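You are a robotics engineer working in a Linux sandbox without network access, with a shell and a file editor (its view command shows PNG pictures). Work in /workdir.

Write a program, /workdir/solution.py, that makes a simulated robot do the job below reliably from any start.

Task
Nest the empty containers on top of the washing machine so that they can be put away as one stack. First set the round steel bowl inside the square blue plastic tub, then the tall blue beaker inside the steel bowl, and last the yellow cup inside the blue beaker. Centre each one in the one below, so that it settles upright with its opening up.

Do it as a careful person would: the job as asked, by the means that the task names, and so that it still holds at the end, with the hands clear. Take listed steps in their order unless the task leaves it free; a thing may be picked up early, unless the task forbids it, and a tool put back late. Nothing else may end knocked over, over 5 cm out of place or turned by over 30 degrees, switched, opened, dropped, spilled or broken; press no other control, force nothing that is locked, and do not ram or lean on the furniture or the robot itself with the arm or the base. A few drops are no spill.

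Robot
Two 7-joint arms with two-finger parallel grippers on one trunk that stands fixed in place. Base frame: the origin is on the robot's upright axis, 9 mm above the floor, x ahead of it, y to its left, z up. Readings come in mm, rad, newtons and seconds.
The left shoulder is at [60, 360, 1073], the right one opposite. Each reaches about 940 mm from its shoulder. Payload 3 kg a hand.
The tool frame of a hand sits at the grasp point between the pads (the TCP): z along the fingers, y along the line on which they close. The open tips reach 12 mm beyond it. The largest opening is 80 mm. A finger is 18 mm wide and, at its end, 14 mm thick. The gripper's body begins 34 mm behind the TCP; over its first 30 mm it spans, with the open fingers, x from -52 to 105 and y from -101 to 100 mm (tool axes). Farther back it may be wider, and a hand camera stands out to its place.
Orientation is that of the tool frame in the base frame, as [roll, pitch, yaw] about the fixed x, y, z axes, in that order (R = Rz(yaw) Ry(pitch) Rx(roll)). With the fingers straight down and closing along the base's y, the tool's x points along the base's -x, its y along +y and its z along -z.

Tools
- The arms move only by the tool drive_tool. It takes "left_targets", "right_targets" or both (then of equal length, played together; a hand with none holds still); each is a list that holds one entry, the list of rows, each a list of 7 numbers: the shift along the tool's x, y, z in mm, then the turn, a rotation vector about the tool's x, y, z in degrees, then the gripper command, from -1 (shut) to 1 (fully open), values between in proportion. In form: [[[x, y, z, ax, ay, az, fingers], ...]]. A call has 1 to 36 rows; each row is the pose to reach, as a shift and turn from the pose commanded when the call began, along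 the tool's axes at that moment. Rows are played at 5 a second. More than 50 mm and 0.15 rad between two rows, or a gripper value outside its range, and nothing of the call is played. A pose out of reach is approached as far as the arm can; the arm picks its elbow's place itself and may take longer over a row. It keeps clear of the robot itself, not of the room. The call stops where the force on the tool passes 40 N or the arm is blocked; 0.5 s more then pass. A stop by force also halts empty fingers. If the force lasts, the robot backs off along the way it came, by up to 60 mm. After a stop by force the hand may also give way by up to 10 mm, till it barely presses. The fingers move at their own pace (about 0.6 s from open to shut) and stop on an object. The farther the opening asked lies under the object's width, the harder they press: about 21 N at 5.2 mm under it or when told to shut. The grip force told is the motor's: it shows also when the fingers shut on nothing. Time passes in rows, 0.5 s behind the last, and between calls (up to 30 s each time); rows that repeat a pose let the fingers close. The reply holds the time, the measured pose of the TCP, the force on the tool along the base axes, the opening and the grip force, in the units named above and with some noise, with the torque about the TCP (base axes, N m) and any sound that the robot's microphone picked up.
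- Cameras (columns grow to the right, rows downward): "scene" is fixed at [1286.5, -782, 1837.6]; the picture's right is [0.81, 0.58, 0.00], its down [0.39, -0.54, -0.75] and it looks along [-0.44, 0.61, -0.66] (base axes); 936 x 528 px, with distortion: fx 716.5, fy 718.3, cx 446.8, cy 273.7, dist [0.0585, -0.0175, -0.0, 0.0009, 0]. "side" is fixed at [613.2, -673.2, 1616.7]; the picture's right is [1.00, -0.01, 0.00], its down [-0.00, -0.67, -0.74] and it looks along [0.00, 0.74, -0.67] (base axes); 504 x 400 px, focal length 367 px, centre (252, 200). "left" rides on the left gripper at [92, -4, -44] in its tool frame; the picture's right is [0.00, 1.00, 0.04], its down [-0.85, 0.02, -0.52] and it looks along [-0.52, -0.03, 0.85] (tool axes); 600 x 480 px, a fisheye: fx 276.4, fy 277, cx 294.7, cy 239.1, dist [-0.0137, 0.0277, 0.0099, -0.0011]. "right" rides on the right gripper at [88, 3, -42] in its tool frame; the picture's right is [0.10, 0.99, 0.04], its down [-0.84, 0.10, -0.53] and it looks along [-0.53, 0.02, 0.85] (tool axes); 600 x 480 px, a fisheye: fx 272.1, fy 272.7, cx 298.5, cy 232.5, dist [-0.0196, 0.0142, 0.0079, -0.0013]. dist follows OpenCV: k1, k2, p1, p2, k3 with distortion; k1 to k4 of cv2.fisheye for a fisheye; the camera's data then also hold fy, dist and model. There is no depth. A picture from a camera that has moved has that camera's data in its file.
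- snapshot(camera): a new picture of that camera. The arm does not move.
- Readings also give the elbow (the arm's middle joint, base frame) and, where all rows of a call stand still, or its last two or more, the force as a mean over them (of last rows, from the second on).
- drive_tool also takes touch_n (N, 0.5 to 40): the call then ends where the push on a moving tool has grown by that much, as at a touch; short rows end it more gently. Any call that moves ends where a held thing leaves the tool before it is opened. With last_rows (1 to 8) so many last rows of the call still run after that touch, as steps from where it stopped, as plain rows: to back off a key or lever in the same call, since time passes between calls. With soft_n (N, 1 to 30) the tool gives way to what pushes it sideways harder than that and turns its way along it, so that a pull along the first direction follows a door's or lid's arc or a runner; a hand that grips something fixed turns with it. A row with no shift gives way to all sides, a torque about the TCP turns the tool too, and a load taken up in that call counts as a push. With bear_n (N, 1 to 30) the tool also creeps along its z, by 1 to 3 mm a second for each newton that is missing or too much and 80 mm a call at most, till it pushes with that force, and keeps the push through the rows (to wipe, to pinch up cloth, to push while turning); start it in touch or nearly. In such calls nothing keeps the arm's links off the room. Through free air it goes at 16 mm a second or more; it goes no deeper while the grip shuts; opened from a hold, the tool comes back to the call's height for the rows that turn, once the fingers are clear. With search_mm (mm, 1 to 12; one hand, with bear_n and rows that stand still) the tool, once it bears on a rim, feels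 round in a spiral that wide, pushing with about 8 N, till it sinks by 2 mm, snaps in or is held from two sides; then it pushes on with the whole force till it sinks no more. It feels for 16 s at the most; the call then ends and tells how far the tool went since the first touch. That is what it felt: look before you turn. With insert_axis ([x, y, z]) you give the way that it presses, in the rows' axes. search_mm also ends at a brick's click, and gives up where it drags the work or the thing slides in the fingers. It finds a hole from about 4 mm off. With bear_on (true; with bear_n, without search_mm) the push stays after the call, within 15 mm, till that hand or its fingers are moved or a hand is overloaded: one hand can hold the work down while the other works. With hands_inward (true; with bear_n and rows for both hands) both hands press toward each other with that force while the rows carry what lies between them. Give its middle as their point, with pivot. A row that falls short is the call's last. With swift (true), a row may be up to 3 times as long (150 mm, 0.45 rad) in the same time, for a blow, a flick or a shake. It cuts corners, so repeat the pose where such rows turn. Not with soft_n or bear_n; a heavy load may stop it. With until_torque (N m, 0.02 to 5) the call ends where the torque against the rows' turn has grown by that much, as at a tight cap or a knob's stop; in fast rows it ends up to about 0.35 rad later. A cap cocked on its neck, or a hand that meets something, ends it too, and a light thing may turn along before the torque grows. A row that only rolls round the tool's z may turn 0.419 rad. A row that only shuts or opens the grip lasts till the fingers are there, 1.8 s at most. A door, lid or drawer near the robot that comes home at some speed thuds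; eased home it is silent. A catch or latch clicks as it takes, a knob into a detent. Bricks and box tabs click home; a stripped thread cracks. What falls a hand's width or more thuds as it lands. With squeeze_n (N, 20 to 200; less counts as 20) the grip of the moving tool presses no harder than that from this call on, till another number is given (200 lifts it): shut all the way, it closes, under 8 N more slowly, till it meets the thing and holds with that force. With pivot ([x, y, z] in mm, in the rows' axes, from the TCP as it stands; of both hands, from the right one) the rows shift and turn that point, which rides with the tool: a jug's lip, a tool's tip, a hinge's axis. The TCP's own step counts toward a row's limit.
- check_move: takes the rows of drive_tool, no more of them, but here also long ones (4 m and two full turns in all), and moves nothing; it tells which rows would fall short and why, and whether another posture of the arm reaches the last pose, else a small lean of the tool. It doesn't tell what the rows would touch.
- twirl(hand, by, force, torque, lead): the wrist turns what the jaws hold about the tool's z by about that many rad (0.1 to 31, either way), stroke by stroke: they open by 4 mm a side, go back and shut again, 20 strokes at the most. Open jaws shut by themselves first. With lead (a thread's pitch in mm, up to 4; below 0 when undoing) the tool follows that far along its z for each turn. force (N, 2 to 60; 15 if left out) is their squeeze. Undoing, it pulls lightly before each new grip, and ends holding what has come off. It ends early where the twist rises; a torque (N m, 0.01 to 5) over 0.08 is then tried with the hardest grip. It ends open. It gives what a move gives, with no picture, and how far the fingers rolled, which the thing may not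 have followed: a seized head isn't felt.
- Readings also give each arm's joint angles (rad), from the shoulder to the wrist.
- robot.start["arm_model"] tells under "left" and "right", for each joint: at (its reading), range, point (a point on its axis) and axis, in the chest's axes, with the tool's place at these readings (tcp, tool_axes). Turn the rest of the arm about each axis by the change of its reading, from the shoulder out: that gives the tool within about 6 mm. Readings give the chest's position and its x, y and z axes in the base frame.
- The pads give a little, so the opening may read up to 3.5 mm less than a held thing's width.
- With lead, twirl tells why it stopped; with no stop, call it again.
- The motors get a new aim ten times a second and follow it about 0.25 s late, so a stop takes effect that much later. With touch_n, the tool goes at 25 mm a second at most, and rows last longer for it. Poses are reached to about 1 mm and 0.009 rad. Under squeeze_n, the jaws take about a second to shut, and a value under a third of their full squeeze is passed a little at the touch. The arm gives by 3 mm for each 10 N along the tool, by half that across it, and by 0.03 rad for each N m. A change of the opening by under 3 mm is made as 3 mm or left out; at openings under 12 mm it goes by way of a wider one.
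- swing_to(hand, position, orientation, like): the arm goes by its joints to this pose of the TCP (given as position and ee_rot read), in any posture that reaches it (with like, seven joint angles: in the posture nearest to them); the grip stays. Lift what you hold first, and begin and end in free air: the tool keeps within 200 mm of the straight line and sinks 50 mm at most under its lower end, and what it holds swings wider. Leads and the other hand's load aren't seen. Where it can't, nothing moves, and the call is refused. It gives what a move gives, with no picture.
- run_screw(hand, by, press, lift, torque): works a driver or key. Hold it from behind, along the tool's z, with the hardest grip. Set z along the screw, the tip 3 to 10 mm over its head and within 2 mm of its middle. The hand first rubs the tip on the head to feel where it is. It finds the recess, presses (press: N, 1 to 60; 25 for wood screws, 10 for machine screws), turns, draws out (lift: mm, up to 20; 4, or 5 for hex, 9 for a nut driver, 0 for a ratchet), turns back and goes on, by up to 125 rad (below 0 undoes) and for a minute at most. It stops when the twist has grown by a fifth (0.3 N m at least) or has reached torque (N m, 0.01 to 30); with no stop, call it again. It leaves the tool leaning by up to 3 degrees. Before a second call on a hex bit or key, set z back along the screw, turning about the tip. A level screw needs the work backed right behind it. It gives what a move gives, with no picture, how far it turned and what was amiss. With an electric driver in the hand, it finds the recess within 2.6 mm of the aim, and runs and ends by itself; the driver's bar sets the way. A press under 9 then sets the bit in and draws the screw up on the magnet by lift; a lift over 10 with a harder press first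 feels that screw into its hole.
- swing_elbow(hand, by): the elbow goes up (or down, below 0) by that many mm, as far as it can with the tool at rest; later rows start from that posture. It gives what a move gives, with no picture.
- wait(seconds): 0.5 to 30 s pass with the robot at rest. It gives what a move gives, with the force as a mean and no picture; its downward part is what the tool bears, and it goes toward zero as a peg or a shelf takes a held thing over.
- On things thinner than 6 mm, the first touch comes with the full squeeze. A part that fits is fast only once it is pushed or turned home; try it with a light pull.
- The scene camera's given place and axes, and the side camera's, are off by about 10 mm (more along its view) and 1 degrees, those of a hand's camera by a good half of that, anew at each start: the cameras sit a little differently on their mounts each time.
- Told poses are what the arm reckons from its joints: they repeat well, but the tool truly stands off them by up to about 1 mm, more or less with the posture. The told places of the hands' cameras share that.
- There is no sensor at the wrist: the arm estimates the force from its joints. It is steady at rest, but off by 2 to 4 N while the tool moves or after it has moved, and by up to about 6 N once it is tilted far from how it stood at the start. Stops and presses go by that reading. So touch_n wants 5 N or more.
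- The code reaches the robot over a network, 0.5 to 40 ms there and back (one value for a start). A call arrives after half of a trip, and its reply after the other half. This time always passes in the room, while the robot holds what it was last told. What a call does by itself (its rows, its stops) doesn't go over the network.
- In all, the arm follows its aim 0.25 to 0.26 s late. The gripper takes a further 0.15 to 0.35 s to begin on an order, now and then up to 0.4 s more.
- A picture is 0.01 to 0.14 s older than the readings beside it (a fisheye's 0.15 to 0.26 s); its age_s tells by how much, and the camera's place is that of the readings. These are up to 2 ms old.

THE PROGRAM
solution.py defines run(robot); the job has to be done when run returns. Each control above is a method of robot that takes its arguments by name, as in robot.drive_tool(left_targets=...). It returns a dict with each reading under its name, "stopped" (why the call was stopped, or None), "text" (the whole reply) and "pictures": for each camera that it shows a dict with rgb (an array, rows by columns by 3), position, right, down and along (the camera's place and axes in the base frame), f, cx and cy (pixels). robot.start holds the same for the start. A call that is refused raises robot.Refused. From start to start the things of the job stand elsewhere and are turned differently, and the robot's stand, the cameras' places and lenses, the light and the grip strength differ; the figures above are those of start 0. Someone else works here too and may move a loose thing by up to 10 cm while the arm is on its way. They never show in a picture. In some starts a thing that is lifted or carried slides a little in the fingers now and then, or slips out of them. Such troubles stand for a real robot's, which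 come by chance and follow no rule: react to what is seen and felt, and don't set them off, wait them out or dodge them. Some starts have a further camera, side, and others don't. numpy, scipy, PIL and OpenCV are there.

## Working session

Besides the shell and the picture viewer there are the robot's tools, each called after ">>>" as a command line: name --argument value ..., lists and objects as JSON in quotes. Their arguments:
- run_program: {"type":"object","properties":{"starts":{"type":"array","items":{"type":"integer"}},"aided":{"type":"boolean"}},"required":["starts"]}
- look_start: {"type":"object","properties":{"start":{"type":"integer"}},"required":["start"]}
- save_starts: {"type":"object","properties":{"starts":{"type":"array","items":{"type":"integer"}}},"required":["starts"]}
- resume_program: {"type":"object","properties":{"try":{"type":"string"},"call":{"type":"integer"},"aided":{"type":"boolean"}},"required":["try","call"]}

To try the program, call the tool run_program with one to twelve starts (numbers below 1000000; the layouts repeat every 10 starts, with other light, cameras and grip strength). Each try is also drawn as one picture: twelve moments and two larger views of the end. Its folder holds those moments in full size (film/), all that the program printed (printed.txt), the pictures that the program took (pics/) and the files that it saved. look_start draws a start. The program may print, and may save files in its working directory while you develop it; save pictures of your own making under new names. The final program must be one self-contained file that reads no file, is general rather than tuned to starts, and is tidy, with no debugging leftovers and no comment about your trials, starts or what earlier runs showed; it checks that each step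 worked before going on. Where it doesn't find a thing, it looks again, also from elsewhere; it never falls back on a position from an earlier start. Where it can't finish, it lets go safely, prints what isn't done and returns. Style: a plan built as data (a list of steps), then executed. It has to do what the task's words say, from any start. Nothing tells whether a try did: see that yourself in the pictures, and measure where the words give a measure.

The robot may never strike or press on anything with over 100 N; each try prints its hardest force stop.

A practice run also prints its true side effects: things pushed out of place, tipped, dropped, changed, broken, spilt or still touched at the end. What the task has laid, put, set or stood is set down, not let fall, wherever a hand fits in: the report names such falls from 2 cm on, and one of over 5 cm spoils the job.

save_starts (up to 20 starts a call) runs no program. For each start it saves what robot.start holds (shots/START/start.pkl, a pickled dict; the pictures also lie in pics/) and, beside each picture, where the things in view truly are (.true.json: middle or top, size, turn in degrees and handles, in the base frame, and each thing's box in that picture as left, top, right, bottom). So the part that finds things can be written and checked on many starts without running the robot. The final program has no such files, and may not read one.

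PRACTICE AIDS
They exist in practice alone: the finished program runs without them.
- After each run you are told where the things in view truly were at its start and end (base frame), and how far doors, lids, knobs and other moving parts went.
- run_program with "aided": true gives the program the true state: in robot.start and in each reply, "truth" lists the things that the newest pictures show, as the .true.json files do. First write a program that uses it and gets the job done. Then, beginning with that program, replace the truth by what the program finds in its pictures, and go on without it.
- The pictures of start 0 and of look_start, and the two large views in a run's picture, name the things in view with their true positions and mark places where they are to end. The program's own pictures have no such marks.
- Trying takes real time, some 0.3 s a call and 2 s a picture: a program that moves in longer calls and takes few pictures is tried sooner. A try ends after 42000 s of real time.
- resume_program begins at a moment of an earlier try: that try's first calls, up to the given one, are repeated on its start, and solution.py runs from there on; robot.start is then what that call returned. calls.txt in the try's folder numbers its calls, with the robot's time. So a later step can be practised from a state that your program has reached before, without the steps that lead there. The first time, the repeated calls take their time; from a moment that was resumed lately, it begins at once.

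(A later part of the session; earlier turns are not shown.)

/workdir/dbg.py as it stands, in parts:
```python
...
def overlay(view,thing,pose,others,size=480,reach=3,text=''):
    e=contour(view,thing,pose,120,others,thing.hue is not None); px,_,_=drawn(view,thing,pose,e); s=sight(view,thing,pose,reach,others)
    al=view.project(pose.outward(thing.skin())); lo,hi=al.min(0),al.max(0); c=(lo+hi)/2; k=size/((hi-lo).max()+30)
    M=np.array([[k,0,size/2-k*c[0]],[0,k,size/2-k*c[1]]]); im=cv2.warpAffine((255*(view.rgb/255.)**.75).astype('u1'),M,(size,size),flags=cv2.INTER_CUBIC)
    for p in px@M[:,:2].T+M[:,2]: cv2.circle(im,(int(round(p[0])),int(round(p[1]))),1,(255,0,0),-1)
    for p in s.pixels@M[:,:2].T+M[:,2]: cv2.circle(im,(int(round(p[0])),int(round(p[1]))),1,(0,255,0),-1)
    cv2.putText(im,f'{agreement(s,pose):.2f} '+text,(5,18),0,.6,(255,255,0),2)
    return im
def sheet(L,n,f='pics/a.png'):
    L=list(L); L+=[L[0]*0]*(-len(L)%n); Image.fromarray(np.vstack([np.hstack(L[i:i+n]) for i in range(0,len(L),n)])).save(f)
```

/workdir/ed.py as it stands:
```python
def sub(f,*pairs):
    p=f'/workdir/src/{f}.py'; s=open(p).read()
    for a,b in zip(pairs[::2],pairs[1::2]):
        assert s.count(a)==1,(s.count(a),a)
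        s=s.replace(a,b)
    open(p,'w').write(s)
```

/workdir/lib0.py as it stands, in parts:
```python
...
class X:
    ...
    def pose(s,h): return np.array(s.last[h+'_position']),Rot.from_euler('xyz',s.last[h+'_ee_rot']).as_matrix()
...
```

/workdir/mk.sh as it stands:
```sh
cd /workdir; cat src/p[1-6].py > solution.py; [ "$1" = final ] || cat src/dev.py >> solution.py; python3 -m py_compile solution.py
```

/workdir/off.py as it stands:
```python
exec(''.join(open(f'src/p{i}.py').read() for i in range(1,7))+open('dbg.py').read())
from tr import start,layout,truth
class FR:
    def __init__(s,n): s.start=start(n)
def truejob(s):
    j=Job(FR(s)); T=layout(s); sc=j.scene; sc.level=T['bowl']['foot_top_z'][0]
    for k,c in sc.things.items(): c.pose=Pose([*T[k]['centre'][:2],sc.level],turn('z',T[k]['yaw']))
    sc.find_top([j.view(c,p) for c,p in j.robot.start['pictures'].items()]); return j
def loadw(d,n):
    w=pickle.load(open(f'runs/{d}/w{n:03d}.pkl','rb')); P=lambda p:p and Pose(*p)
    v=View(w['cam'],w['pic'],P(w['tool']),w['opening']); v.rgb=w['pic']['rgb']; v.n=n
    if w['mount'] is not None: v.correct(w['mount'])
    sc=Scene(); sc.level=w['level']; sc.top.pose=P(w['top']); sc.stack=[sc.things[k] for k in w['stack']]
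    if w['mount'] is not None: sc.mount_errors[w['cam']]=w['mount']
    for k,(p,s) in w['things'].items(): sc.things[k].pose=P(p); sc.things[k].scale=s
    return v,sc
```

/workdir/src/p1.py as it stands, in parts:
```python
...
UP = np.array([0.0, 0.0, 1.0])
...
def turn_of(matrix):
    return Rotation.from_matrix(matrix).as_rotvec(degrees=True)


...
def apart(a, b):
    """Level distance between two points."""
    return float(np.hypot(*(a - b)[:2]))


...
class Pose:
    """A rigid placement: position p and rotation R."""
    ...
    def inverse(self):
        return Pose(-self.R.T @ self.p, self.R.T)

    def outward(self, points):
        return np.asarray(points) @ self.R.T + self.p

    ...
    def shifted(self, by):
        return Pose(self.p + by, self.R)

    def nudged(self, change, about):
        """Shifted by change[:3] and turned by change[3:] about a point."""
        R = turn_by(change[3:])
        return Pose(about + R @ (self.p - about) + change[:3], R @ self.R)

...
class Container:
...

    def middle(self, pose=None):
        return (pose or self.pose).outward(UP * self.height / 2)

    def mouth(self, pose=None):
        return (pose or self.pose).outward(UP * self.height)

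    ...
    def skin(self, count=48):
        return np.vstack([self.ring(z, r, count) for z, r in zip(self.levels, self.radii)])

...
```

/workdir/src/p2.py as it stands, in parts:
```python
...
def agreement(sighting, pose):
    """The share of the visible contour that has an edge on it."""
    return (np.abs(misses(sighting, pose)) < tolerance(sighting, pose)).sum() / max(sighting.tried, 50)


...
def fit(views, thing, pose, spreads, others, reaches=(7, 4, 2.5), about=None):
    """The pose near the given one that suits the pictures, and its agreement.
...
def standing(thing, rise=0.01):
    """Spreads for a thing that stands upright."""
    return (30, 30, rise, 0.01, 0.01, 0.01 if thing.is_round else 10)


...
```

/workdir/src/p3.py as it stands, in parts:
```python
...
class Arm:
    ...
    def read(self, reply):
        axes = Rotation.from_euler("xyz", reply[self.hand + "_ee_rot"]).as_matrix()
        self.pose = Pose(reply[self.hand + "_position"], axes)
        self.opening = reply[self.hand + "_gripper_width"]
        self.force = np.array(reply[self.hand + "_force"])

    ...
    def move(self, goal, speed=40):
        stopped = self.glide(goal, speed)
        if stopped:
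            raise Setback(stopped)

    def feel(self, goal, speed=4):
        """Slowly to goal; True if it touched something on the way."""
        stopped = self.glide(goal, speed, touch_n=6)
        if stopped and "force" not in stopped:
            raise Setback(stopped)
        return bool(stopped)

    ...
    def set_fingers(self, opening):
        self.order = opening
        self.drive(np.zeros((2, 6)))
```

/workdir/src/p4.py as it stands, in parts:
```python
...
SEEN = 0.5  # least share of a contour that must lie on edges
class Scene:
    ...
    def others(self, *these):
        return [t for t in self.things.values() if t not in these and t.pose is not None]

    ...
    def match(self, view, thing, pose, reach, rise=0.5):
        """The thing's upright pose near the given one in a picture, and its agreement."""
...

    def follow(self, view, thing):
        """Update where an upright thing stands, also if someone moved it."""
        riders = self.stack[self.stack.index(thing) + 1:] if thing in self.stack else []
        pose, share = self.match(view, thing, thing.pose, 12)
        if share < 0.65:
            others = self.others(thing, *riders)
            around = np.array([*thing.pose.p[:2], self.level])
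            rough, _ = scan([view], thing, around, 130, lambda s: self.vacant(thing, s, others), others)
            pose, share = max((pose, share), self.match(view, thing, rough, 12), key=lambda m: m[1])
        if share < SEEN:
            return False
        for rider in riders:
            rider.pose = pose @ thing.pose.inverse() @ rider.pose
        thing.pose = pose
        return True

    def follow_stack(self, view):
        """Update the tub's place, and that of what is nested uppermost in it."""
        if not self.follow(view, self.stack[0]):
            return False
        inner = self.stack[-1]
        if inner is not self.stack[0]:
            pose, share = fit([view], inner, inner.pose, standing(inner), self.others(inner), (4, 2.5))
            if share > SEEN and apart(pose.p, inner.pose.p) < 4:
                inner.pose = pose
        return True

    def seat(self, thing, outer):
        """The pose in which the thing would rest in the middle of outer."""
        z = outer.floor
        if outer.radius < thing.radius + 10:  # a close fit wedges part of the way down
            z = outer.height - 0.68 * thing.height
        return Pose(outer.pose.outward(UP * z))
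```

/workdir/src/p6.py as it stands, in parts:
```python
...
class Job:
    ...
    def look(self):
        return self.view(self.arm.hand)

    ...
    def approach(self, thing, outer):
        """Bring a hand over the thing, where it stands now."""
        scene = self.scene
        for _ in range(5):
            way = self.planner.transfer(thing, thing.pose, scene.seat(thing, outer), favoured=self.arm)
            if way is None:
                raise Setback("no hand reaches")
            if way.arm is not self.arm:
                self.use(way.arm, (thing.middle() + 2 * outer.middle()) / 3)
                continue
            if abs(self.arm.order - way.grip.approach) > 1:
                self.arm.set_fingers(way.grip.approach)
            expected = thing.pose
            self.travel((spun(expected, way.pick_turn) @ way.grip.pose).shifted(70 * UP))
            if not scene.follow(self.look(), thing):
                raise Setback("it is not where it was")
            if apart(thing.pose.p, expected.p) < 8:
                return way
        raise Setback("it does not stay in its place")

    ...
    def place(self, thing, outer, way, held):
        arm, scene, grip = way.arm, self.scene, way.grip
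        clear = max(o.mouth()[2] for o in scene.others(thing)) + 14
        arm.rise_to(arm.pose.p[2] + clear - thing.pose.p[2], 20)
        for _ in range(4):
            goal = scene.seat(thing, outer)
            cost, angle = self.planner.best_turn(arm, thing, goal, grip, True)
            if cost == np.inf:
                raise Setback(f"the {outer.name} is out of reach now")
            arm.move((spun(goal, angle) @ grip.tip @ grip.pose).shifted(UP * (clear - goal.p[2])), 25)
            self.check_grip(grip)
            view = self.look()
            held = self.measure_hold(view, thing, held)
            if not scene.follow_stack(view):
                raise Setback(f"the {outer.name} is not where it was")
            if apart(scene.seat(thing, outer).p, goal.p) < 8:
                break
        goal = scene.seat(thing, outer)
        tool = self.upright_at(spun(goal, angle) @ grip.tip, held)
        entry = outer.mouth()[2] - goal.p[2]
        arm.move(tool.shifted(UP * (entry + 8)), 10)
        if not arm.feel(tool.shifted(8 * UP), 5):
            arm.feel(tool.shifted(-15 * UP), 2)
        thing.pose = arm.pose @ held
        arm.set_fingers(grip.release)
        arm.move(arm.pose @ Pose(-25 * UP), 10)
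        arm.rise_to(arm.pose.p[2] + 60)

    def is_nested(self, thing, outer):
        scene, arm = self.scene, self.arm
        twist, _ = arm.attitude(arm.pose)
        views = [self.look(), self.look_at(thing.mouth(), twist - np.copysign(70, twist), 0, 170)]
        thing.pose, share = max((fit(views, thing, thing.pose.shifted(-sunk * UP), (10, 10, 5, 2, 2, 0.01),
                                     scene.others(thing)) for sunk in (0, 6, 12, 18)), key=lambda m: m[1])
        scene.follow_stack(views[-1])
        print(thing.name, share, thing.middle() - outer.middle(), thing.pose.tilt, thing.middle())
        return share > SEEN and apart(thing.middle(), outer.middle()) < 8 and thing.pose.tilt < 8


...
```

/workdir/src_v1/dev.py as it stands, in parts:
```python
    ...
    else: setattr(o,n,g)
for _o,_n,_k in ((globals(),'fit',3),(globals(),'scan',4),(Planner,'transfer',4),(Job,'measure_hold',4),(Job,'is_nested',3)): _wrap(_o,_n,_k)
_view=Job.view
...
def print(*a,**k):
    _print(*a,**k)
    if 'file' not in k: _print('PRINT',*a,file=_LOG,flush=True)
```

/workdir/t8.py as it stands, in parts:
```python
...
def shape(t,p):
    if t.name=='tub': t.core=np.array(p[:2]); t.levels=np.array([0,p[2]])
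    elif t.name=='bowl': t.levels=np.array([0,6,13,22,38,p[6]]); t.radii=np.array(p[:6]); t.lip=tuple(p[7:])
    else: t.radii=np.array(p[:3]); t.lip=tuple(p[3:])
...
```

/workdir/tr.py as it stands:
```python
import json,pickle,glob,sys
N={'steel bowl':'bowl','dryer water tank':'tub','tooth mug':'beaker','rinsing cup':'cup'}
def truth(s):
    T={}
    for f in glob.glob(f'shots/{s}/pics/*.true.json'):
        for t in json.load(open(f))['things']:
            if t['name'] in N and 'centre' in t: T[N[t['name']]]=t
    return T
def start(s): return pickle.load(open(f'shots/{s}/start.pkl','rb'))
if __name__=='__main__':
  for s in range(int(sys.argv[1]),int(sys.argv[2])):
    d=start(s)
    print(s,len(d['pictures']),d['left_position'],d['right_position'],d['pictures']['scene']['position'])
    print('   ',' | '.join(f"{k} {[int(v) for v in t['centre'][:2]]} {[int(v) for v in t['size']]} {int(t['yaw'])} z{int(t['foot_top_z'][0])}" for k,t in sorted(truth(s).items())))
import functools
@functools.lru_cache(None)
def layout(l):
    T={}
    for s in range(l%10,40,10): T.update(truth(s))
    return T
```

```bash
cd /workdir && awk '/VIEW 9 /,/is_nested/' runs/009_start4/log.txt | sed -E 's/ +/ /g' | cut -c1-170
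```

```text
VIEW 9 left
 fit ((v5), tub, P[569. 632. 850.] tilt 0.0) -> (P[565.9 638.6 844.7] tilt 0.0, 0.94) 0.0s
 fit ((v5), cup, P[381.5 488. 850. ] tilt 0.0) -> (P[381.4 486.1 850.3] tilt 0.0, 0.98) 0.0s
 fit ((v5), beaker, P[483.5 839. 850. ] tilt 0.0) -> (P[479.4 851.7 841.2] tilt 0.0, 0.96) 0.0s
 fit ((v5), bowl, P[584. 416. 850.] tilt 0.0) -> (P[583.5 412. 843.6] tilt 0.0, 0.89) 0.0s
 fit ((v6), tub, P[560. 627.5 850. ] tilt 0.0) -> (P[561.5 634.5 842.5] tilt 0.0, 0.98) 0.0s
 fit ((v6), cup, P[377. 474.5 850. ] tilt 0.0) -> (P[375.8 481.5 843.8] tilt 0.0, 0.87) 0.0s
 fit ((v6), beaker, P[474.5 825.5 850. ] tilt 0.0) -> (P[475.7 841.3 845. ] tilt 0.0, 1.00) 0.0s
 fit ((v6), bowl, P[575. 407. 850.] tilt 0.0) -> (P[581.8 409. 840.4] tilt 0.0, 0.83) 0.0s
 fit ((v7), tub, P[555.5 632. 850. ] tilt 0.0) -> (P[556.2 630.8 846.3] tilt 0.0, 0.99) 0.0s
 fit ((v7), beaker, P[474.5 834.5 850. ] tilt 0.0) -> (P[471.6 841.1 846. ] tilt 0.0, 0.96) 0.0s
 fit ((v7), bowl, P[575. 407. 850.] tilt 0.0) -> (P[575.8 407. 844.3] tilt 0.0, 0.79) 0.0s
 fit ((v8), tub, P[551. 632. 850.] tilt 0.0) -> (P[552.2 633.4 843.7] tilt 0.0, 0.91) 0.0s
 fit ((v8), cup, P[368. 492.5 850. ] tilt 0.0) -> (P[366.9 484.9 843.2] tilt 0.0, 0.58) 0.0s
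 fit ((v8), bowl, P[566. 416. 850.] tilt 0.0) -> (P[573.2 408.4 841.4] tilt 0.0, 0.76) 0.0s
 fit ((v9), tub, P[551. 641. 850.] tilt 0.0) -> (P[550.4 641.3 845.7] tilt 0.0, 0.88) 0.0s
 fit ((v9), cup, P[368. 492.5 850. ] tilt 0.0) -> (P[365.2 490.2 847.2] tilt 0.0, 0.95) 0.0s
 fit ((v9), beaker, P[470. 843.5 850. ] tilt 0.0) -> (P[468.8 845. 850.6] tilt 0.0, 0.54) 0.0s
 fit ((v9), bowl, P[570.5 416. 850. ] tilt 0.0) -> (P[569. 415.6 844.8] tilt 0.0, 0.91) 0.0s
CAL left True [5, 6, 7, 8, 9] [6.62, 4.46, 1.61, 0.19, 0.0, -0.45] 845.9 {'tub': ([557.1, 638.7, 845.9], [1.001, 1.002, 0.993]), 'cup': ([372.6, 486.7, 845.9], [0.999, 0.
 scan ((v5, v6, v7, v8, v9), machine top, [494.7 596.6 845.9], 250) -> (P[534.7 636.6 845.9] tilt 0.0, 0.53) 6.8s
 transfer (., bowl, P[577.5 415. 845.9] tilt 0.0, P[557.1 638.7 849.9] tilt 0.0) -> (5.33, left, grip[0.0, 0.27, -0.96], 0, 24) 0.3s
t63.6 left n2 at [ 564.3 561.2 1104.8] tw -99 lean 20 w 40.1 F [-0.9 -0.1 -1.3] 
t67.7 left n18 at [ 577.6 357.1 1015.7] tw 0 lean 16 w 40.1 F [-0.8 -0.3 0.2] 
t69.0 left n4 at [577.2 356.4 965.6] tw 0 lean 16 w 40.1 F [ 0.9 -0.4 0.6] 
VIEW 10 left
 fit ((v10), bowl, P[588. 422.5 845.9] tilt 0.0) -> (P[589.2 422.4 845.8] tilt 0.0, 0.18) 0.0s
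 scan ((v10), bowl, [577.5 415. 845.9], 130) -> (P[631.5 427. 845.9] tilt 0.0, 0.37) 0.0s
 fit ((v10), bowl, P[634.5 427. 845.9] tilt 0.0) -> (P[634.9 427.8 846. ] tilt 0.0, 0.78) 0.0s
 transfer (., bowl, P[634.9 427.8 846. ] tilt 0.0, P[557.1 638.7 849.9] tilt 0.0) -> (5.33, left, grip[0.0, 0.27, -0.96], 0, 24) 0.3s
t71.0 left n5 at [ 577.9 356.3 1016. ] tw 0 lean 16 w 40.1 F [-0.9 -0.6 -0.6] 
t72.2 left n4 at [ 634.4 369.7 1015.4] tw -1 lean 16 w 40.1 F [ 0.6 -1.5 -0.1] 
t73.6 left n4 at [635.4 369.1 965.7] tw -1 lean 16 w 40.1 F [ 0.2 -1.2 0.8] 
VIEW 11 left
 fit ((v11), bowl, P[645.4 421.8 846. ] tilt 0.0) -> (P[646.2 421.5 846.1] tilt 0.0, 0.21) 0.0s
 scan ((v11), bowl, [634.9 427.8 845.9], 130) -> (P[664.9 433.8 845.9] tilt 0.0, 0.48) 0.0s
 fit ((v11), bowl, P[663.4 433.8 845.9] tilt 0.0) -> (P[663.1 433.1 846. ] tilt 0.0, 0.78) 0.0s
 transfer (., bowl, P[663.1 433.1 846. ] tilt 0.0, P[557.1 638.7 849.9] tilt 0.0) -> (5.33, left, grip[0.0, 0.27, -0.96], 2, 24) 0.3s
t75.5 left n5 at [ 635.2 369.3 1016.2] tw -1 lean 16 w 40.1 F [-0.5 -1.2 -1. ] 
t76.6 left n3 at [ 664.9 374.6 1015.6] tw 0 lean 16 w 40.1 F [ 0.3 -1.1 -0.5] 
t77.9 left n4 at [665.3 374.9 965.8] tw 1 lean 16 w 40.1 F [ 0.1 -0.5 0.2] 
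VIEW 12 left
 fit ((v12), bowl, P[664.6 433.1 846. ] tilt 0.0) -> (P[664. 433.7 846. ] tilt 0.0, 0.73) 0.0s
t79.6 left n6 at [666. 375.9 931.1] tw 0 lean 16 w 40.1 F [ 0. -0.7 0.9] 
t82.5 left n12 {'touch_n': 6} at [666.1 374.6 896.2] tw 0 lean 16 w 40.1 F [ 0. -0.2 0.8] 
VIEW 13 left
 fit ((v13), bowl, P[664. 435.2 846. ] tilt 0.0) -> (P[663. 434. 846.3] tilt 0.0, 0.71) 0.0s
t83.9 left n2 at [666.4 374.9 896.6] tw 0 lean 16 w 4.6 F [1. 0. 2.4] 
t86.4 left n10 at [ 666.2 376.1 1004.9] tw 0 lean 16 w 4.6 F [ 0.1 -1. -1.4] 
t89.7 left n14 at [ 578.4 588.3 1010.5] tw 1 lean 11 w 4.6 F [ 0.4 -0.9 -0.1] 
VIEW 14 left
 fit ((v14), bowl, P[554.4 637.3 955.2] tilt 5.0) -> (P[552.7 634.4 956.1] tilt 6.3, 0.81) 0.0s
 measure_hold (., v14, bowl, P[ 1.7 42.6 64.9] tilt 163.7) -> P[ 4.4 40.9 63.6] tilt 162.5 0.0s
 fit ((v14), tub, P[557.1 640.2 845.9] tilt 0.0) -> (P[558. 641.8 846. ] tilt 0.0, 0.90) 0.0s
t91.7 left n7 at [586.3 594.8 977.8] tw -0 lean 14 w 4.6 F [ 0.7 -0.1 0. ] 
t96.0 left n19 {'touch_n': 6} at [585.3 594.3 912. ] tw 0 lean 14 w 4.6 F [-0.1 -1.1 -0.2] 
t98.7 left n17 {'touch_n': 6} at [585.8 593.9 901.5] tw 0 lean 14 w 4.8 F [-0.6 -1.2 1.9] stopped in row 11 (left hand): the force on the tool changed by as much as was a
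t100.0 left n2 at [585.4 594.4 899.9] tw 0 lean 14 w 17.8 F [-0.4 -0.5 0.7] 
t101.8 left n6 at [587.9 589.5 924.5] tw 1 lean 14 w 17.8 F [ 0.6 -0.8 -1. ] 
t103.3 left n5 at [587.8 589. 984.2] tw 1 lean 14 w 17.8 F [ 0.2 -1.8 -0.3] 
VIEW 15 left
t104.6 left n4 at [ 587.6 589.2 1015.6] tw 1 lean 14 w 17.8 F [ 0.6 -1.7 0.1] 
t108.5 left n17 at [ 558.3 643.9 1020.9] tw -69 lean 0 w 17.8 F [ 0.4 -0.7 0.4] 
VIEW 16 left
 fit ((v15, v16), bowl, P[557.6 641.8 850. ] tilt 3.3) -> (P[556.1 642.9 850.2] tilt 2.4, 0.71) 0.0s
 fit ((v15, v16), bowl, P[557.6 641.8 844. ] tilt 3.3) -> (P[556.3 643. 850. ] tilt 2.3, 0.72) 0.0s
 fit ((v15, v16), bowl, P[557.6 641.8 838. ] tilt 3.3) -> (P[553.6 641.4 842.1] tilt 4.9, 0.32) 0.0s
 fit ((v15, v16), bowl, P[557.6 641.8 832. ] tilt 3.3) -> (P[557.4 640.3 833.4] tilt 5.4, 0.36) 0.0s
 fit ((v16), tub, P[558. 637.3 846. ] tilt 0.0) -> (P[557.6 637.7 845.7] tilt 0.0, 0.85) 0.0s
PRINT bowl 0.7166666666666666 [-0.4 5.7 -2.4] 2.28338492432913 [557.3 643.5 877.8]
 is_nested (., bowl, tub) -> True 0.2s
```

```bash
cd /workdir && export OMP_NUM_THREADS=1 OPENBLAS_NUM_THREADS=1 && cat > sh.py <<'E'
exec(open('off.py').read())
import sys
L=[]
for a in sys.argv[2:]:
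    d,ns=a.split(':')
    for n in ns.split(','):
        v,sc=loadw(d,int(n)); im=np.zeros((480,600,3),'u1'); r=v.rgb
        if r.shape[1]>600: r=cv2.resize(r,(600,338))
        im[:r.shape[0],:r.shape[1]]=r
        cv2.putText(im,f'{d[4:]} {n}',(5,18),0,.6,(255,255,0),2); L.append(im)
L=[cv2.resize(i,(450,360),interpolation=cv2.INTER_AREA) for i in L]
sheet(L,int(sys.argv[1]))
E
python3 sh.py 3 009_start4:10,12,13,14,15,16
```

```text
(no output)
```

View /workdir/pics/a.png

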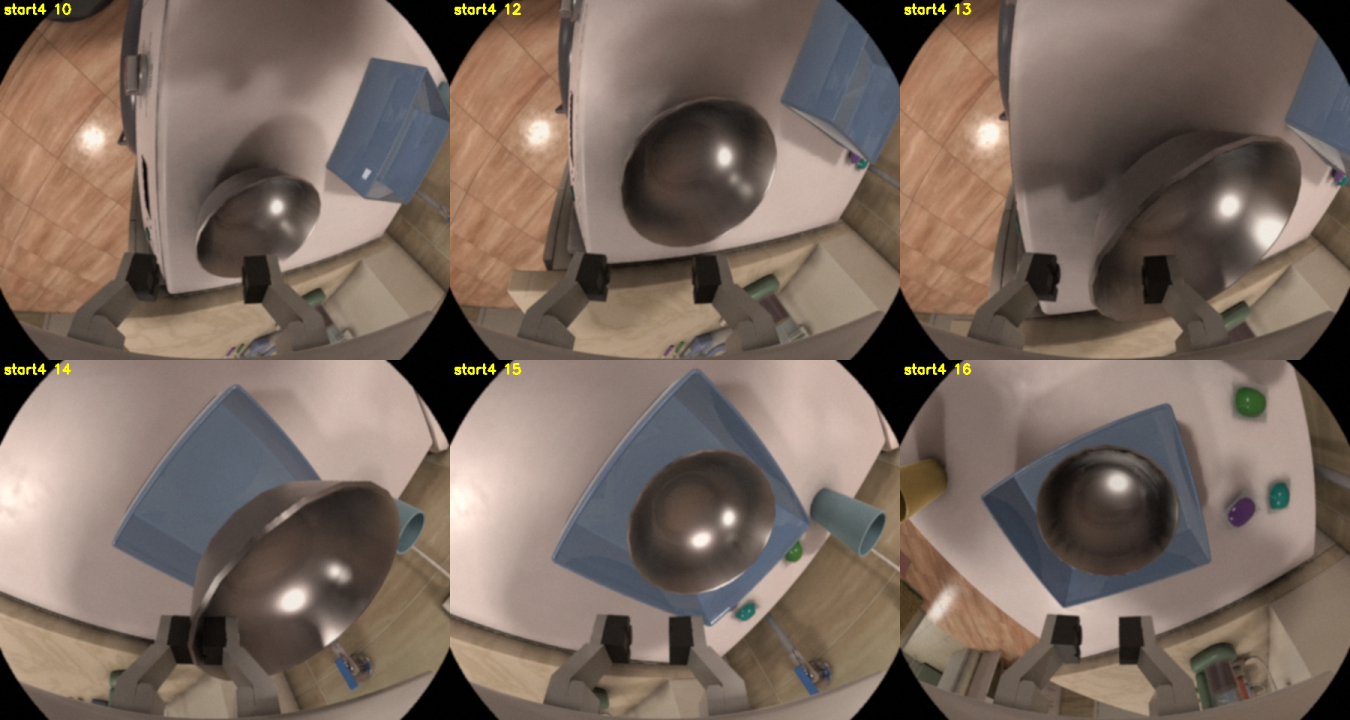

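```bash
cd /workdir && export OMP_NUM_THREADS=1 OPENBLAS_NUM_THREADS=1 && cat > t7.py <<'E'
exec(open('off.py').read())
L=[]
v,sc=loadw('009_start4',14); b=sc.things['bowl']; t=sc.things['tub']
held=loadw('009_start4',13)[0].tool.inverse()@b.pose
b.pose,sh=fit([v],b,v.tool@held,(3,3,5,5,5,5),[],(14,8,5,3),v.tool.p)
L+=[overlay(v,b,b.pose,[],500),overlay(v,t,t.pose,sc.others(t),500,7)]
p,sh=sc.match(v,t,t.pose,12); print(p.p,t.pose.p,turn_of(p.R@t.pose.R.T))
L+=[overlay(v,t,p,sc.others(t),500)]
sheet(L,3)
E
python3 t7.py
```

```text
[558.   641.82 846.02] [557.12 638.69 845.85] [-0.   -0.   -0.06]
```

View /workdir/pics/a.png

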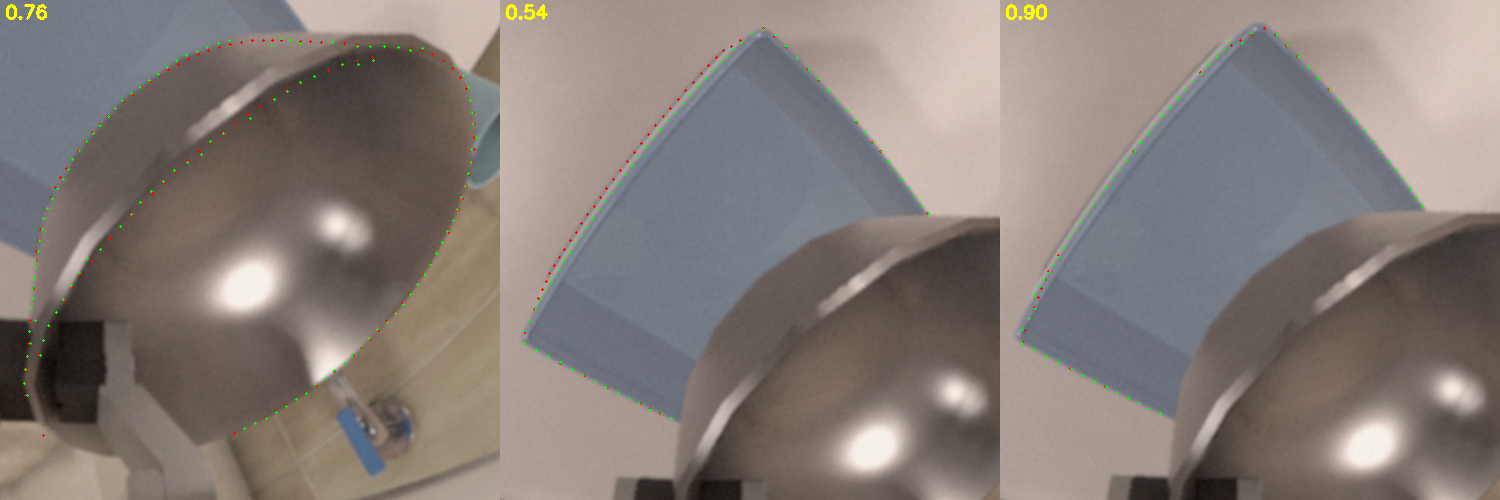

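```bash
cd /workdir && export OMP_NUM_THREADS=1 OPENBLAS_NUM_THREADS=1 && python3 - <<'E'
from ed import sub
sub('p4','''    def follow(self, view, thing):
        """Update where an upright thing stands, also if someone moved it."""''','''    def follow(self, view, thing, slack=0.0):
        """Update where an upright thing stands, if that is over slack from where it stood."""''',
'''        for rider in riders:
            rider.pose = pose @ thing.pose.inverse() @ rider.pose
        thing.pose = pose
''','''        if np.abs(pose.outward(thing.skin()) - thing.pose.outward(thing.skin())).max() > slack:
            for rider in riders:
                rider.pose = pose @ thing.pose.inverse() @ rider.pose
            thing.pose = pose
''','self.follow(view, self.stack[0]):','self.follow(view, self.stack[0], slack=5):',
'''            if share > SEEN and apart(pose.p, inner.pose.p) < 4:
                inner.pose = pose
''','''            if share > SEEN and apart(pose.p, inner.pose.p) < 4:
                inner.pose = inner.pose.shifted((pose.p - inner.pose.p) * (0.3 if inner.hue is None else 0.8))
''',
'''        if outer.radius < thing.radius + 10:  # a close fit wedges part of the way down
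''','''        if thing.wedges_in(outer):
''')
sub('p1','''    def middle(self''','''    def wedges_in(self, outer):
        return outer.radius < self.radius + 10

    def middle(self''')
sub('p6','''        arm.set_fingers(grip.release)
''','''        arm.set_fingers(grip.release)
        if thing.wedges_in(outer):
            self.twist_home(thing, outer)
''','''    def is_nested(self''','''    def twist_home(self, thing, outer):
        """A close fit may wedge early; small twists let it sink further."""
        arm = self.arm
        tool = arm.pose.shifted(3 * UP)
        for _ in range(3):
            arm.move(tool.nudged(np.array([0, 0, 0, 0, 0, -5]), outer.mouth()), 5)
            pose, share = self.scene.sunken([self.look()], thing)
            proud = thing.mouth(pose)[2] - outer.mouth()[2]
            if share < SEEN or not 0.23 < proud / thing.height < 0.45:
                return
            thing.pose = pose
            arm.set_fingers(0)
            arm.feel(tool.nudged(np.array([0, 0, 0.5, 0, 0, 5]), outer.mouth()))
            arm.set_fingers(80)

    def is_nested(self''',
'''        thing.pose, share = max((fit(views, thing, thing.pose.shifted(-sunk * UP), (10, 10, 5, 2, 2, 0.01),
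                                     scene.others(thing)) for sunk in (0, 6, 12, 18)), key=lambda m: m[1])
''','''        thing.pose, share = scene.sunken(views, thing)
''',
'''        print(thing.name, share, thing.middle() - outer.middle(), thing.pose.tilt, thing.middle())
''','',
'''            if apart(thing.pose.p, expected.p) < 8:
                return way''','''            if apart(thing.pose.p, expected.p) < 4:
                return way''','for _ in range(5):\n            way','for _ in range(8):\n            way')
sub('p4','''    def seat(self''','''    def sunken(self, views, thing):
        """The upright pose to which a released thing has sunk, and its agreement."""
        return max((fit(views, thing, Pose(thing.pose.p - depth * UP), standing(thing, 3), self.others(thing))
                    for depth in (0, 6, 12, 18)), key=lambda m: m[1])

    def seat(self''')
sub('dev',"(Job,'is_nested',3)","(Job,'is_nested',3),(Scene,'sunken',3)")
E
sh mk.sh
cat > lg.sh <<'E'
for d in "$@"; do echo == $d; grep -E "measure_hold|scan \(\(v[0-9]+\),|left the|PRINT|sunken|thud" runs/$d/log.txt | sed -E 's/ tilt 0.0//g; s/ +/ /g; s/sunken \(., /S /; s/measure_hold \(., /H /; s/ [0-9.]+s$//; s/ tilt / t/g' | cut -c1-230; done
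E
```

```text
(no output)
```

>>> run_program --starts '[2,3,8,9,16,18,20,21]'

```text
start 2: the program ran to its end; ended at 224 s after 91 calls; force stops 0; side effects: none; picture: runs/010_start2/film.png
truly, at the start (base frame, mm): steel bowl middle [905.0, -259.0, 873.0], turned 41.0 degrees; dryer cup top [760.0, 9.0, 849.0], turned -141.0 degrees; tooth mug middle [809.0, 259.0, 893.0], turned 37.0 degrees; soda bowl top [905.0, -259.0, 849.0], turned 41.0 degrees; rinsing cup middle [655.0, -72.0, 883.0], turned -130.0 degrees; tooth mug top [809.0, 259.0, 850.0], turned 37.0 degrees; toothpaste tube middle [700.0, 567.0, 1356.0], turned -48.0 degrees
truly, at the end (base frame, mm): steel bowl middle [760.0, 11.0, 877.0], turned 105.0 degrees; dryer cup top [760.0, 9.0, 849.0], turned -141.0 degrees; tooth mug middle [761.0, 9.0, 901.0], turned 23.0 degrees; soda bowl top [760.0, 11.0, 853.0], turned 105.0 degrees; rinsing cup middle [761.0, 9.0, 925.0], turned -163.0 degrees; tooth mug top [761.0, 9.0, 858.0], turned 23.0 degrees; toothpaste tube middle [700.0, 567.0, 1356.0], turned -48.0 degrees; basin tap lever middle [642.0, 678.0, 988.0], turned to -0.0 degrees (shut 0.0, open 22.0); right shower door middle [253.0, 862.0, 1172.0], turned to 26.6 degrees (shut 0.0, open 36.0)
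truly, parts that move: basin tap lever turns from 0 (shut) to 22 (open) degrees: -0 at the start, -0 to -0 on the way, -0 at the end; right shower door turns from 0 (shut) to 36 (open) degrees: 26.6 at the start, 26.6 to 26.6 on the way, 26.6 at the end; washing machine programme dial turns from 0 (shut) to 240 (open) degrees: -0 at the start, -0 to -0 on the way, -0 at the end; washing machine detergent drawer slides from 0 (shut) to 240 (open) mm: 0 at the start, 0 to 0 on the way, 0 at the end; washing machine start button slides from 0 (shut) to 3 (open) mm: -0 at the start, -0 to -0 on the way, -0 at the end; sensor soap dispenser power button slides from 0 (shut) to 3 (open) mm: -0 at the start, -0 to -0 on the way, -0 at the end; washer water valve turns from -90 (shut) to 0 (open) degrees: 0 at the start, 0 to 0 on the way, 0 at the end

start 3: the program ran to its end; ended at 214 s after 85 calls; force stops 0; side effects: none; picture: runs/010_start3/film.png
truly, at the start (base frame, mm): steel bowl middle [869.0, -105.0, 884.0], turned 2.0 degrees; dryer cup top [717.0, 89.0, 860.0], turned 156.0 degrees; tooth mug middle [832.0, 328.0, 904.0], turned -124.0 degrees; soda bowl top [869.0, -105.0, 860.0], turned 2.0 degrees; rinsing cup middle [548.0, 274.0, 894.0], turned -145.0 degrees; tooth mug top [832.0, 328.0, 861.0], turned -124.0 degrees; toothpaste tube middle [590.0, 647.0, 1367.0], turned -43.0 degrees; basin tap lever middle [523.0, 752.0, 1000.0], turned to -0.0 degrees (shut 0.0, open 22.0)
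truly, at the end (base frame, mm): steel bowl middle [713.0, 93.0, 888.0], turned 44.0 degrees; dryer cup top [717.0, 89.0, 860.0], turned 156.0 degrees; tooth mug middle [713.0, 93.0, 912.0], turned -145.0 degrees; soda bowl top [713.0, 93.0, 864.0], turned 44.0 degrees; rinsing cup middle [713.0, 93.0, 937.0], turned -151.0 degrees; tooth mug top [713.0, 93.0, 869.0], turned -145.0 degrees; basin tap lever middle [523.0, 752.0, 1000.0], turned to -0.0 degrees (shut 0.0, open 22.0); toothpaste tube middle [590.0, 647.0, 1367.0], turned -43.0 degrees; basin plug middle [607.0, 676.0, 867.0], turned -9.0 degrees; cleaning cloth middle [428.0, 840.0, 869.0], its own corners [[332.0, 785.0, 830.0], [361.0, 861.0, 857.0], [545.0, 862.0, 869.0], [423.0, 796.0, 882.0]], 23% lying open; right shower door middle [120.0, 903.0, 1183.0], turned to 26.6 degrees (shut 0.0, open 36.0)
truly, parts that move: basin tap lever turns from 0 (shut) to 22 (open) degrees: -0 at the start, -0 to -0 on the way, -0 at the end; right shower door turns from 0 (shut) to 36 (open) degrees: 26.6 at the start, 26.6 to 26.6 on the way, 26.6 at the end; washing machine programme dial turns from 0 (shut) to 240 (open) degrees: -0 at the start, -0 to -0 on the way, -0 at the end; sensor soap dispenser power button slides from 0 (shut) to 3 (open) mm: -0 at the start, -0 to -0 on the way, -0 at the end; washing machine detergent drawer slides from 0 (shut) to 240 (open) mm: 0 at the start, 0 to 0 on the way, 0 at the end; washing machine start button slides from 0 (shut) to 3 (open) mm: -0 at the start, -0 to -0 on the way, -0 at the end; electric toothbrush button slides from 0 (shut) to 3 (open) mm: -0 at the start, -0 to -0 on the way, -0 at the end; washer water valve turns from -90 (shut) to 0 (open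) degrees: 0 at the start, 0 to 0 on the way, 0 at the end

start 8: the program ran to its end; ended at 146 s after 56 calls; force stops 0; side effects: tooth mug tipped; picture: runs/010_start8/film.png
truly, at the start (base frame, mm): steel bowl middle [852.0, -101.0, 875.0], turned -118.0 degrees; dryer cup top [663.0, 111.0, 851.0], turned -42.0 degrees; tooth mug middle [599.0, 267.0, 895.0], turned 100.0 degrees; soda bowl top [852.0, -101.0, 851.0], turned -118.0 degrees; rinsing cup middle [485.0, 180.0, 885.0], turned -153.0 degrees; tooth mug top [599.0, 267.0, 852.0], turned 100.0 degrees; toothpaste tube middle [609.0, 662.0, 1358.0], turned -43.0 degrees
truly, at the end (base frame, mm): steel bowl middle [661.0, 115.0, 879.0], turned -82.0 degrees; dryer cup top [663.0, 110.0, 851.0], turned -42.0 degrees; tooth mug middle [459.0, 276.0, 27.0], turned 144.0 degrees; soda bowl top [661.0, 115.0, 855.0], turned -82.0 degrees; rinsing cup middle [485.0, 180.0, 885.0], turned -153.0 degrees; tooth mug top [434.0, 241.0, 25.0], turned 144.0 degrees; toothpaste tube middle [609.0, 662.0, 1358.0], turned -43.0 degrees; basin tap lever middle [543.0, 767.0, 990.0], turned to -0.0 degrees (shut 0.0, open 22.0); basin plug middle [593.0, 709.0, 858.0], turned -6.0 degrees
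truly, parts that move: basin tap lever turns from 0 (shut) to 22 (open) degrees: -0 at the start, -0 to -0 on the way, -0 at the end; washing machine programme dial turns from 0 (shut) to 240 (open) degrees: -0 at the start, -0 to -0 on the way, -0 at the end; washing machine detergent drawer slides from 0 (shut) to 240 (open) mm: 0 at the start, 0 to 0 on the way, 0 at the end; washing machine start button slides from 0 (shut) to 3 (open) mm: -0 at the start, -0 to -0 on the way, -0 at the end; sensor soap dispenser power button slides from 0 (shut) to 3 (open) mm: -0 at the start, -0 to -0 on the way, -0 at the end
beaker: stopped in row 6 (right hand): the held thing left the tool; the commanded pose is now the measured one
not done: nest {'inner': 'beaker', 'outer': 'bowl'} the beaker is not to be found

start 9: the program ran to its end; ended at 230 s after 99 calls; force stops 0; side effects: none; picture: runs/010_start9/film.png
truly, at the start (base frame, mm): steel bowl middle [757.0, -124.0, 888.0], turned -88.0 degrees; dryer cup top [650.0, 192.0, 864.0], turned -123.0 degrees; tooth mug middle [762.0, 378.0, 907.0], turned -34.0 degrees; soda bowl top [757.0, -124.0, 864.0], turned -88.0 degrees; rinsing cup middle [608.0, -5.0, 897.0], turned 7.0 degrees; tooth mug top [762.0, 378.0, 865.0], turned -34.0 degrees; washing machine programme dial middle [577.0, -84.0, 772.0], turned to -0.0 degrees (shut 0.0, open 240.0); dryer water tank middle [650.0, 192.0, 895.0], turned -123.0 degrees
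truly, at the end (base frame, mm): steel bowl middle [649.0, 192.0, 892.0], turned -10.0 degrees; dryer cup top [650.0, 192.0, 864.0], turned -123.0 degrees; tooth mug middle [651.0, 193.0, 915.0], turned -22.0 degrees; soda bowl top [649.0, 192.0, 868.0], turned -10.0 degrees; rinsing cup middle [651.0, 192.0, 940.0], turned 53.0 degrees; tooth mug top [651.0, 193.0, 873.0], turned -22.0 degrees; basin tap lever middle [522.0, 755.0, 1003.0], turned to -0.0 degrees (shut 0.0, open 22.0); basin plug middle [608.0, 745.0, 870.0], turned -6.0 degrees
truly, parts that move: washing machine programme dial turns from 0 (shut) to 240 (open) degrees: -0 at the start, -0 to -0 on the way, -0 at the end; basin tap lever turns from 0 (shut) to 22 (open) degrees: -0 at the start, -0 to -0 on the way, -0 at the end; washing machine detergent drawer slides from 0 (shut) to 240 (open) mm: 0 at the start, 0 to 0 on the way, 0 at the end; washing machine start button slides from 0 (shut) to 3 (open) mm: -0 at the start, -0 to -0 on the way, -0 at the end; sensor soap dispenser power button slides from 0 (shut) to 3 (open) mm: -0 at the start, -0 to -0 on the way, -0 at the end; washer water valve turns from -90 (shut) to 0 (open) degrees: 0 at the start, 0 to 0 on the way, 0 at the end

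start 16: the program ran to its end; ended at 264 s after 111 calls; force stops 0; side effects: rinse cup tipped; picture: runs/010_start16/film.png
truly, at the start (base frame, mm): steel bowl middle [836.0, -156.0, 878.0], turned -165.0 degrees; dryer cup top [746.0, 110.0, 854.0], turned -121.0 degrees; tooth mug middle [717.0, 296.0, 897.0], turned -148.0 degrees; soda bowl top [836.0, -156.0, 854.0], turned -165.0 degrees; rinsing cup middle [591.0, 22.0, 887.0], turned -132.0 degrees; tooth mug top [717.0, 296.0, 855.0], turned -148.0 degrees; toothpaste tube middle [616.0, 648.0, 1361.0], turned -46.0 degrees; basin tap lever middle [555.0, 756.0, 993.0], turned to -0.0 degrees (shut 0.0, open 22.0); dryer water tank middle [746.0, 110.0, 885.0], turned -121.0 degrees
truly, at the end (base frame, mm): steel bowl middle [750.0, 113.0, 882.0], turned -68.0 degrees; dryer cup top [747.0, 110.0, 854.0], turned -121.0 degrees; tooth mug middle [753.0, 112.0, 905.0], turned -144.0 degrees; soda bowl top [750.0, 113.0, 858.0], turned -68.0 degrees; rinsing cup middle [236.0, -612.0, 27.0], turned 57.0 degrees; tooth mug top [753.0, 112.0, 863.0], turned -144.0 degrees; toothpaste tube middle [616.0, 648.0, 1361.0], turned -46.0 degrees; basin tap lever middle [555.0, 756.0, 993.0], turned to -0.0 degrees (shut 0.0, open 22.0); basin plug middle [632.0, 719.0, 860.0], turned -66.0 degrees
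truly, parts that move: basin tap lever turns from 0 (shut) to 22 (open) degrees: -0 at the start, -0 to -0 on the way, -0 at the end; washing machine detergent drawer slides from 0 (shut) to 240 (open) mm: 0 at the start, 0 to 0 on the way, 0 at the end; washing machine programme dial turns from 0 (shut) to 240 (open) degrees: -0 at the start, -0 to -0 on the way, -0 at the end
bowl: it is not between the fingers
bowl: stopped in row 9 (right hand): the held thing left the tool; the commanded pose is now the measured one
cup: stopped in row 8 (left hand): the held thing left the tool; the commanded pose is now the measured one
not done: nest {'inner': 'cup', 'outer': 'beaker'} the cup is not to be found

start 18: the program ran to its end; ended at 173 s after 74 calls; force stops 0; side effects: none; picture: runs/010_start18/film.png
truly, at the start (base frame, mm): steel bowl middle [852.0, -101.0, 875.0], turned -118.0 degrees; dryer cup top [663.0, 111.0, 851.0], turned -42.0 degrees; tooth mug middle [599.0, 267.0, 895.0], turned 100.0 degrees; soda bowl top [852.0, -101.0, 851.0], turned -118.0 degrees; rinsing cup middle [485.0, 180.0, 885.0], turned -153.0 degrees; tooth mug top [599.0, 267.0, 852.0], turned 100.0 degrees; toothpaste tube middle [609.0, 662.0, 1358.0], turned -43.0 degrees; serum pump bottle middle [561.0, 703.0, 1321.0], turned -46.0 degrees; serum pump bottle pump middle [559.0, 700.0, 1387.0], slid to -0.0 (shut 0.0, open 12.0); lip balm jar middle [510.0, 752.0, 1295.0], turned -47.0 degrees; lip balm jar lid middle [510.0, 752.0, 1305.0], turned -47.0 degrees; basin tap lever middle [543.0, 767.0, 990.0], turned to -0.0 degrees (shut 0.0, open 22.0); dryer water tank middle [663.0, 111.0, 882.0], turned -42.0 degrees
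truly, at the end (base frame, mm): steel bowl middle [660.0, 115.0, 879.0], turned -83.0 degrees; dryer cup top [663.0, 111.0, 851.0], turned -42.0 degrees; tooth mug middle [661.0, 114.0, 903.0], turned 58.0 degrees; soda bowl top [660.0, 115.0, 855.0], turned -83.0 degrees; rinsing cup middle [661.0, 114.0, 927.0], turned -165.0 degrees; tooth mug top [661.0, 114.0, 860.0], turned 58.0 degrees; lip balm jar middle [510.0, 752.0, 1295.0], turned -47.0 degrees; lip balm jar lid middle [510.0, 752.0, 1305.0], turned -47.0 degrees; serum pump bottle middle [561.0, 703.0, 1321.0], turned -46.0 degrees; toothpaste tube middle [609.0, 662.0, 1358.0], turned -43.0 degrees; basin tap lever middle [543.0, 767.0, 990.0], turned to -0.0 degrees (shut 0.0, open 22.0); serum pump bottle pump middle [559.0, 700.0, 1387.0], slid to -0.0 (shut 0.0, open 12.0); cough syrup bottle middle [391.0, 866.0, 1329.0], turned -24.0 degrees; basin plug middle [593.0, 709.0, 858.0], turned -6.0 degrees; right shower door middle [140.0, 919.0, 1174.0], turned to 26.6 degrees (shut 0.0, open 36.0); cleaning cloth middle [448.0, 855.0, 860.0], its own corners [[352.0, 801.0, 820.0], [381.0, 877.0, 847.0], [565.0, 877.0, 859.0], [442.0, 812.0, 872.0]], 23% lying open
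truly, parts that move: serum pump bottle pump slides from 0 (shut) to 12 (open) mm: -0 at the start, -0 to -0 on the way, -0 at the end; basin tap lever turns from 0 (shut) to 22 (open) degrees: -0 at the start, -0 to -0 on the way, -0 at the end; right shower door turns from 0 (shut) to 36 (open) degrees: 26.6 at the start, 26.6 to 26.6 on the way, 26.6 at the end; washing machine programme dial turns from 0 (shut) to 240 (open) degrees: -0 at the start, -0 to -0 on the way, -0 at the end; washing machine detergent drawer slides from 0 (shut) to 240 (open) mm: 0 at the start, 0 to 0 on the way, 0 at the end; sensor soap dispenser power button slides from 0 (shut) to 3 (open) mm: -0 at the start, -0 to -0 on the way, -0 at the end; washing machine start button slides from 0 (shut) to 3 (open) mm: -0 at the start, -0 to -0 on the way, -0 at the end

start 20: the program ran to its end; ended at 225 s after 98 calls; force stops 0; side effects: none; picture: runs/010_start20/film.png
truly, at the start (base frame, mm): steel bowl middle [857.0, -237.0, 869.0], turned -107.0 degrees; dryer cup top [749.0, -41.0, 845.0], turned 99.0 degrees; tooth mug middle [831.0, 354.0, 889.0], turned 77.0 degrees; soda bowl top [857.0, -237.0, 845.0], turned -107.0 degrees; rinsing cup middle [532.0, 26.0, 879.0], turned -62.0 degrees; tooth mug top [831.0, 354.0, 846.0], turned 77.0 degrees; toothpaste tube middle [689.0, 565.0, 1352.0], turned -48.0 degrees; serum pump bottle middle [644.0, 610.0, 1315.0], turned -51.0 degrees; serum pump bottle pump middle [642.0, 608.0, 1381.0], slid to -0.0 (shut 0.0, open 12.0); lip balm jar middle [598.0, 664.0, 1289.0], turned -53.0 degrees; lip balm jar lid middle [598.0, 664.0, 1299.0], turned -53.0 degrees; dryer water tank middle [749.0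, -41.0, 876.0], turned 99.0 degrees
truly, at the end (base frame, mm): steel bowl middle [752.0, -42.0, 873.0], turned -121.0 degrees; tooth mug middle [753.0, -42.0, 897.0], turned 70.0 degrees; rinsing cup middle [753.0, -42.0, 921.0], turned -32.0 degrees; lip balm jar middle [598.0, 664.0, 1289.0], turned -53.0 degrees; lip balm jar lid middle [598.0, 664.0, 1299.0], turned -53.0 degrees; serum pump bottle middle [644.0, 610.0, 1315.0], turned -51.0 degrees; toothpaste tube middle [689.0, 565.0, 1352.0], turned -48.0 degrees; serum pump bottle pump middle [642.0, 608.0, 1381.0], slid to -0.0 (shut 0.0, open 12.0); basin tap lever middle [632.0, 676.0, 984.0], turned to -0.0 degrees (shut 0.0, open 22.0); cough syrup bottle middle [490.0, 789.0, 1323.0], turned -29.0 degrees
truly, parts that move: serum pump bottle pump slides from 0 (shut) to 12 (open) mm: -0 at the start, -0 to -0 on the way, -0 at the end; basin tap lever turns from 0 (shut) to 22 (open) degrees: -0 at the start, -0 to -0 on the way, -0 at the end; sensor soap dispenser power button slides from 0 (shut) to 3 (open) mm: -0 at the start, -0 to -0 on the way, -0 at the end; washing machine programme dial turns from 0 (shut) to 240 (open) degrees: -0 at the start, -0 to -0 on the way, -0 at the end; washing machine detergent drawer slides from 0 (shut) to 240 (open) mm: 0 at the start, 0 to 0 on the way, 0 at the end; washing machine start button slides from 0 (shut) to 3 (open) mm: -0 at the start, -0 to -0 on the way, -0 at the end; washer water valve turns from -90 (shut) to 0 (open) degrees: 0 at the start, 0 to 0 on the way, 0 at the end

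start 21: the program ran to its end; ended at 164 s after 56 calls; force stops 0; side effects: tooth mug is still touched; picture: runs/010_start21/film.png
truly, at the start (base frame, mm): steel bowl middle [845.0, -31.0, 883.0], turned 71.0 degrees; dryer cup top [744.0, 154.0, 859.0], turned 50.0 degrees; tooth mug middle [771.0, 326.0, 902.0], turned 66.0 degrees; soda bowl top [845.0, -31.0, 859.0], turned 71.0 degrees; rinsing cup middle [552.0, 157.0, 892.0], turned -1.0 degrees; tooth mug top [771.0, 326.0, 860.0], turned 66.0 degrees; dryer water tank middle [744.0, 154.0, 890.0], turned 50.0 degrees; washing machine programme dial middle [637.0, -26.0, 767.0], turned to -0.0 degrees (shut 0.0, open 240.0); laundry capsule middle [853.0, 342.0, 864.0], turned 50.0 degrees
truly, at the end (base frame, mm): steel bowl middle [746.0, 149.0, 887.0], turned 10.0 degrees; dryer cup top [744.0, 154.0, 859.0], turned 50.0 degrees; tooth mug middle [395.0, 517.0, 1150.0], turned 97.0 degrees; soda bowl top [746.0, 149.0, 863.0], turned 10.0 degrees; rinsing cup middle [552.0, 157.0, 892.0], turned -1.0 degrees; tooth mug top [395.0, 516.0, 1107.0], turned 97.0 degrees; basin tap lever middle [501.0, 804.0, 998.0], turned to -0.0 degrees (shut 0.0, open 22.0); basin plug middle [573.0, 789.0, 865.0], turned -28.0 degrees
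truly, parts that move: washing machine programme dial turns from 0 (shut) to 240 (open) degrees: -0 at the start, -0 to -0 on the way, -0 at the end; washing machine detergent drawer slides from 0 (shut) to 240 (open) mm: 0 at the start, 0 to 0 on the way, 0 at the end; basin tap lever turns from 0 (shut) to 22 (open) degrees: -0 at the start, -0 to -0 on the way, -0 at the end
beaker: stopped in row 5 (left hand): the held thing left the tool; the commanded pose is now the measured one
not done: nest {'inner': 'beaker', 'outer': 'bowl'} the beaker is not to be found
```

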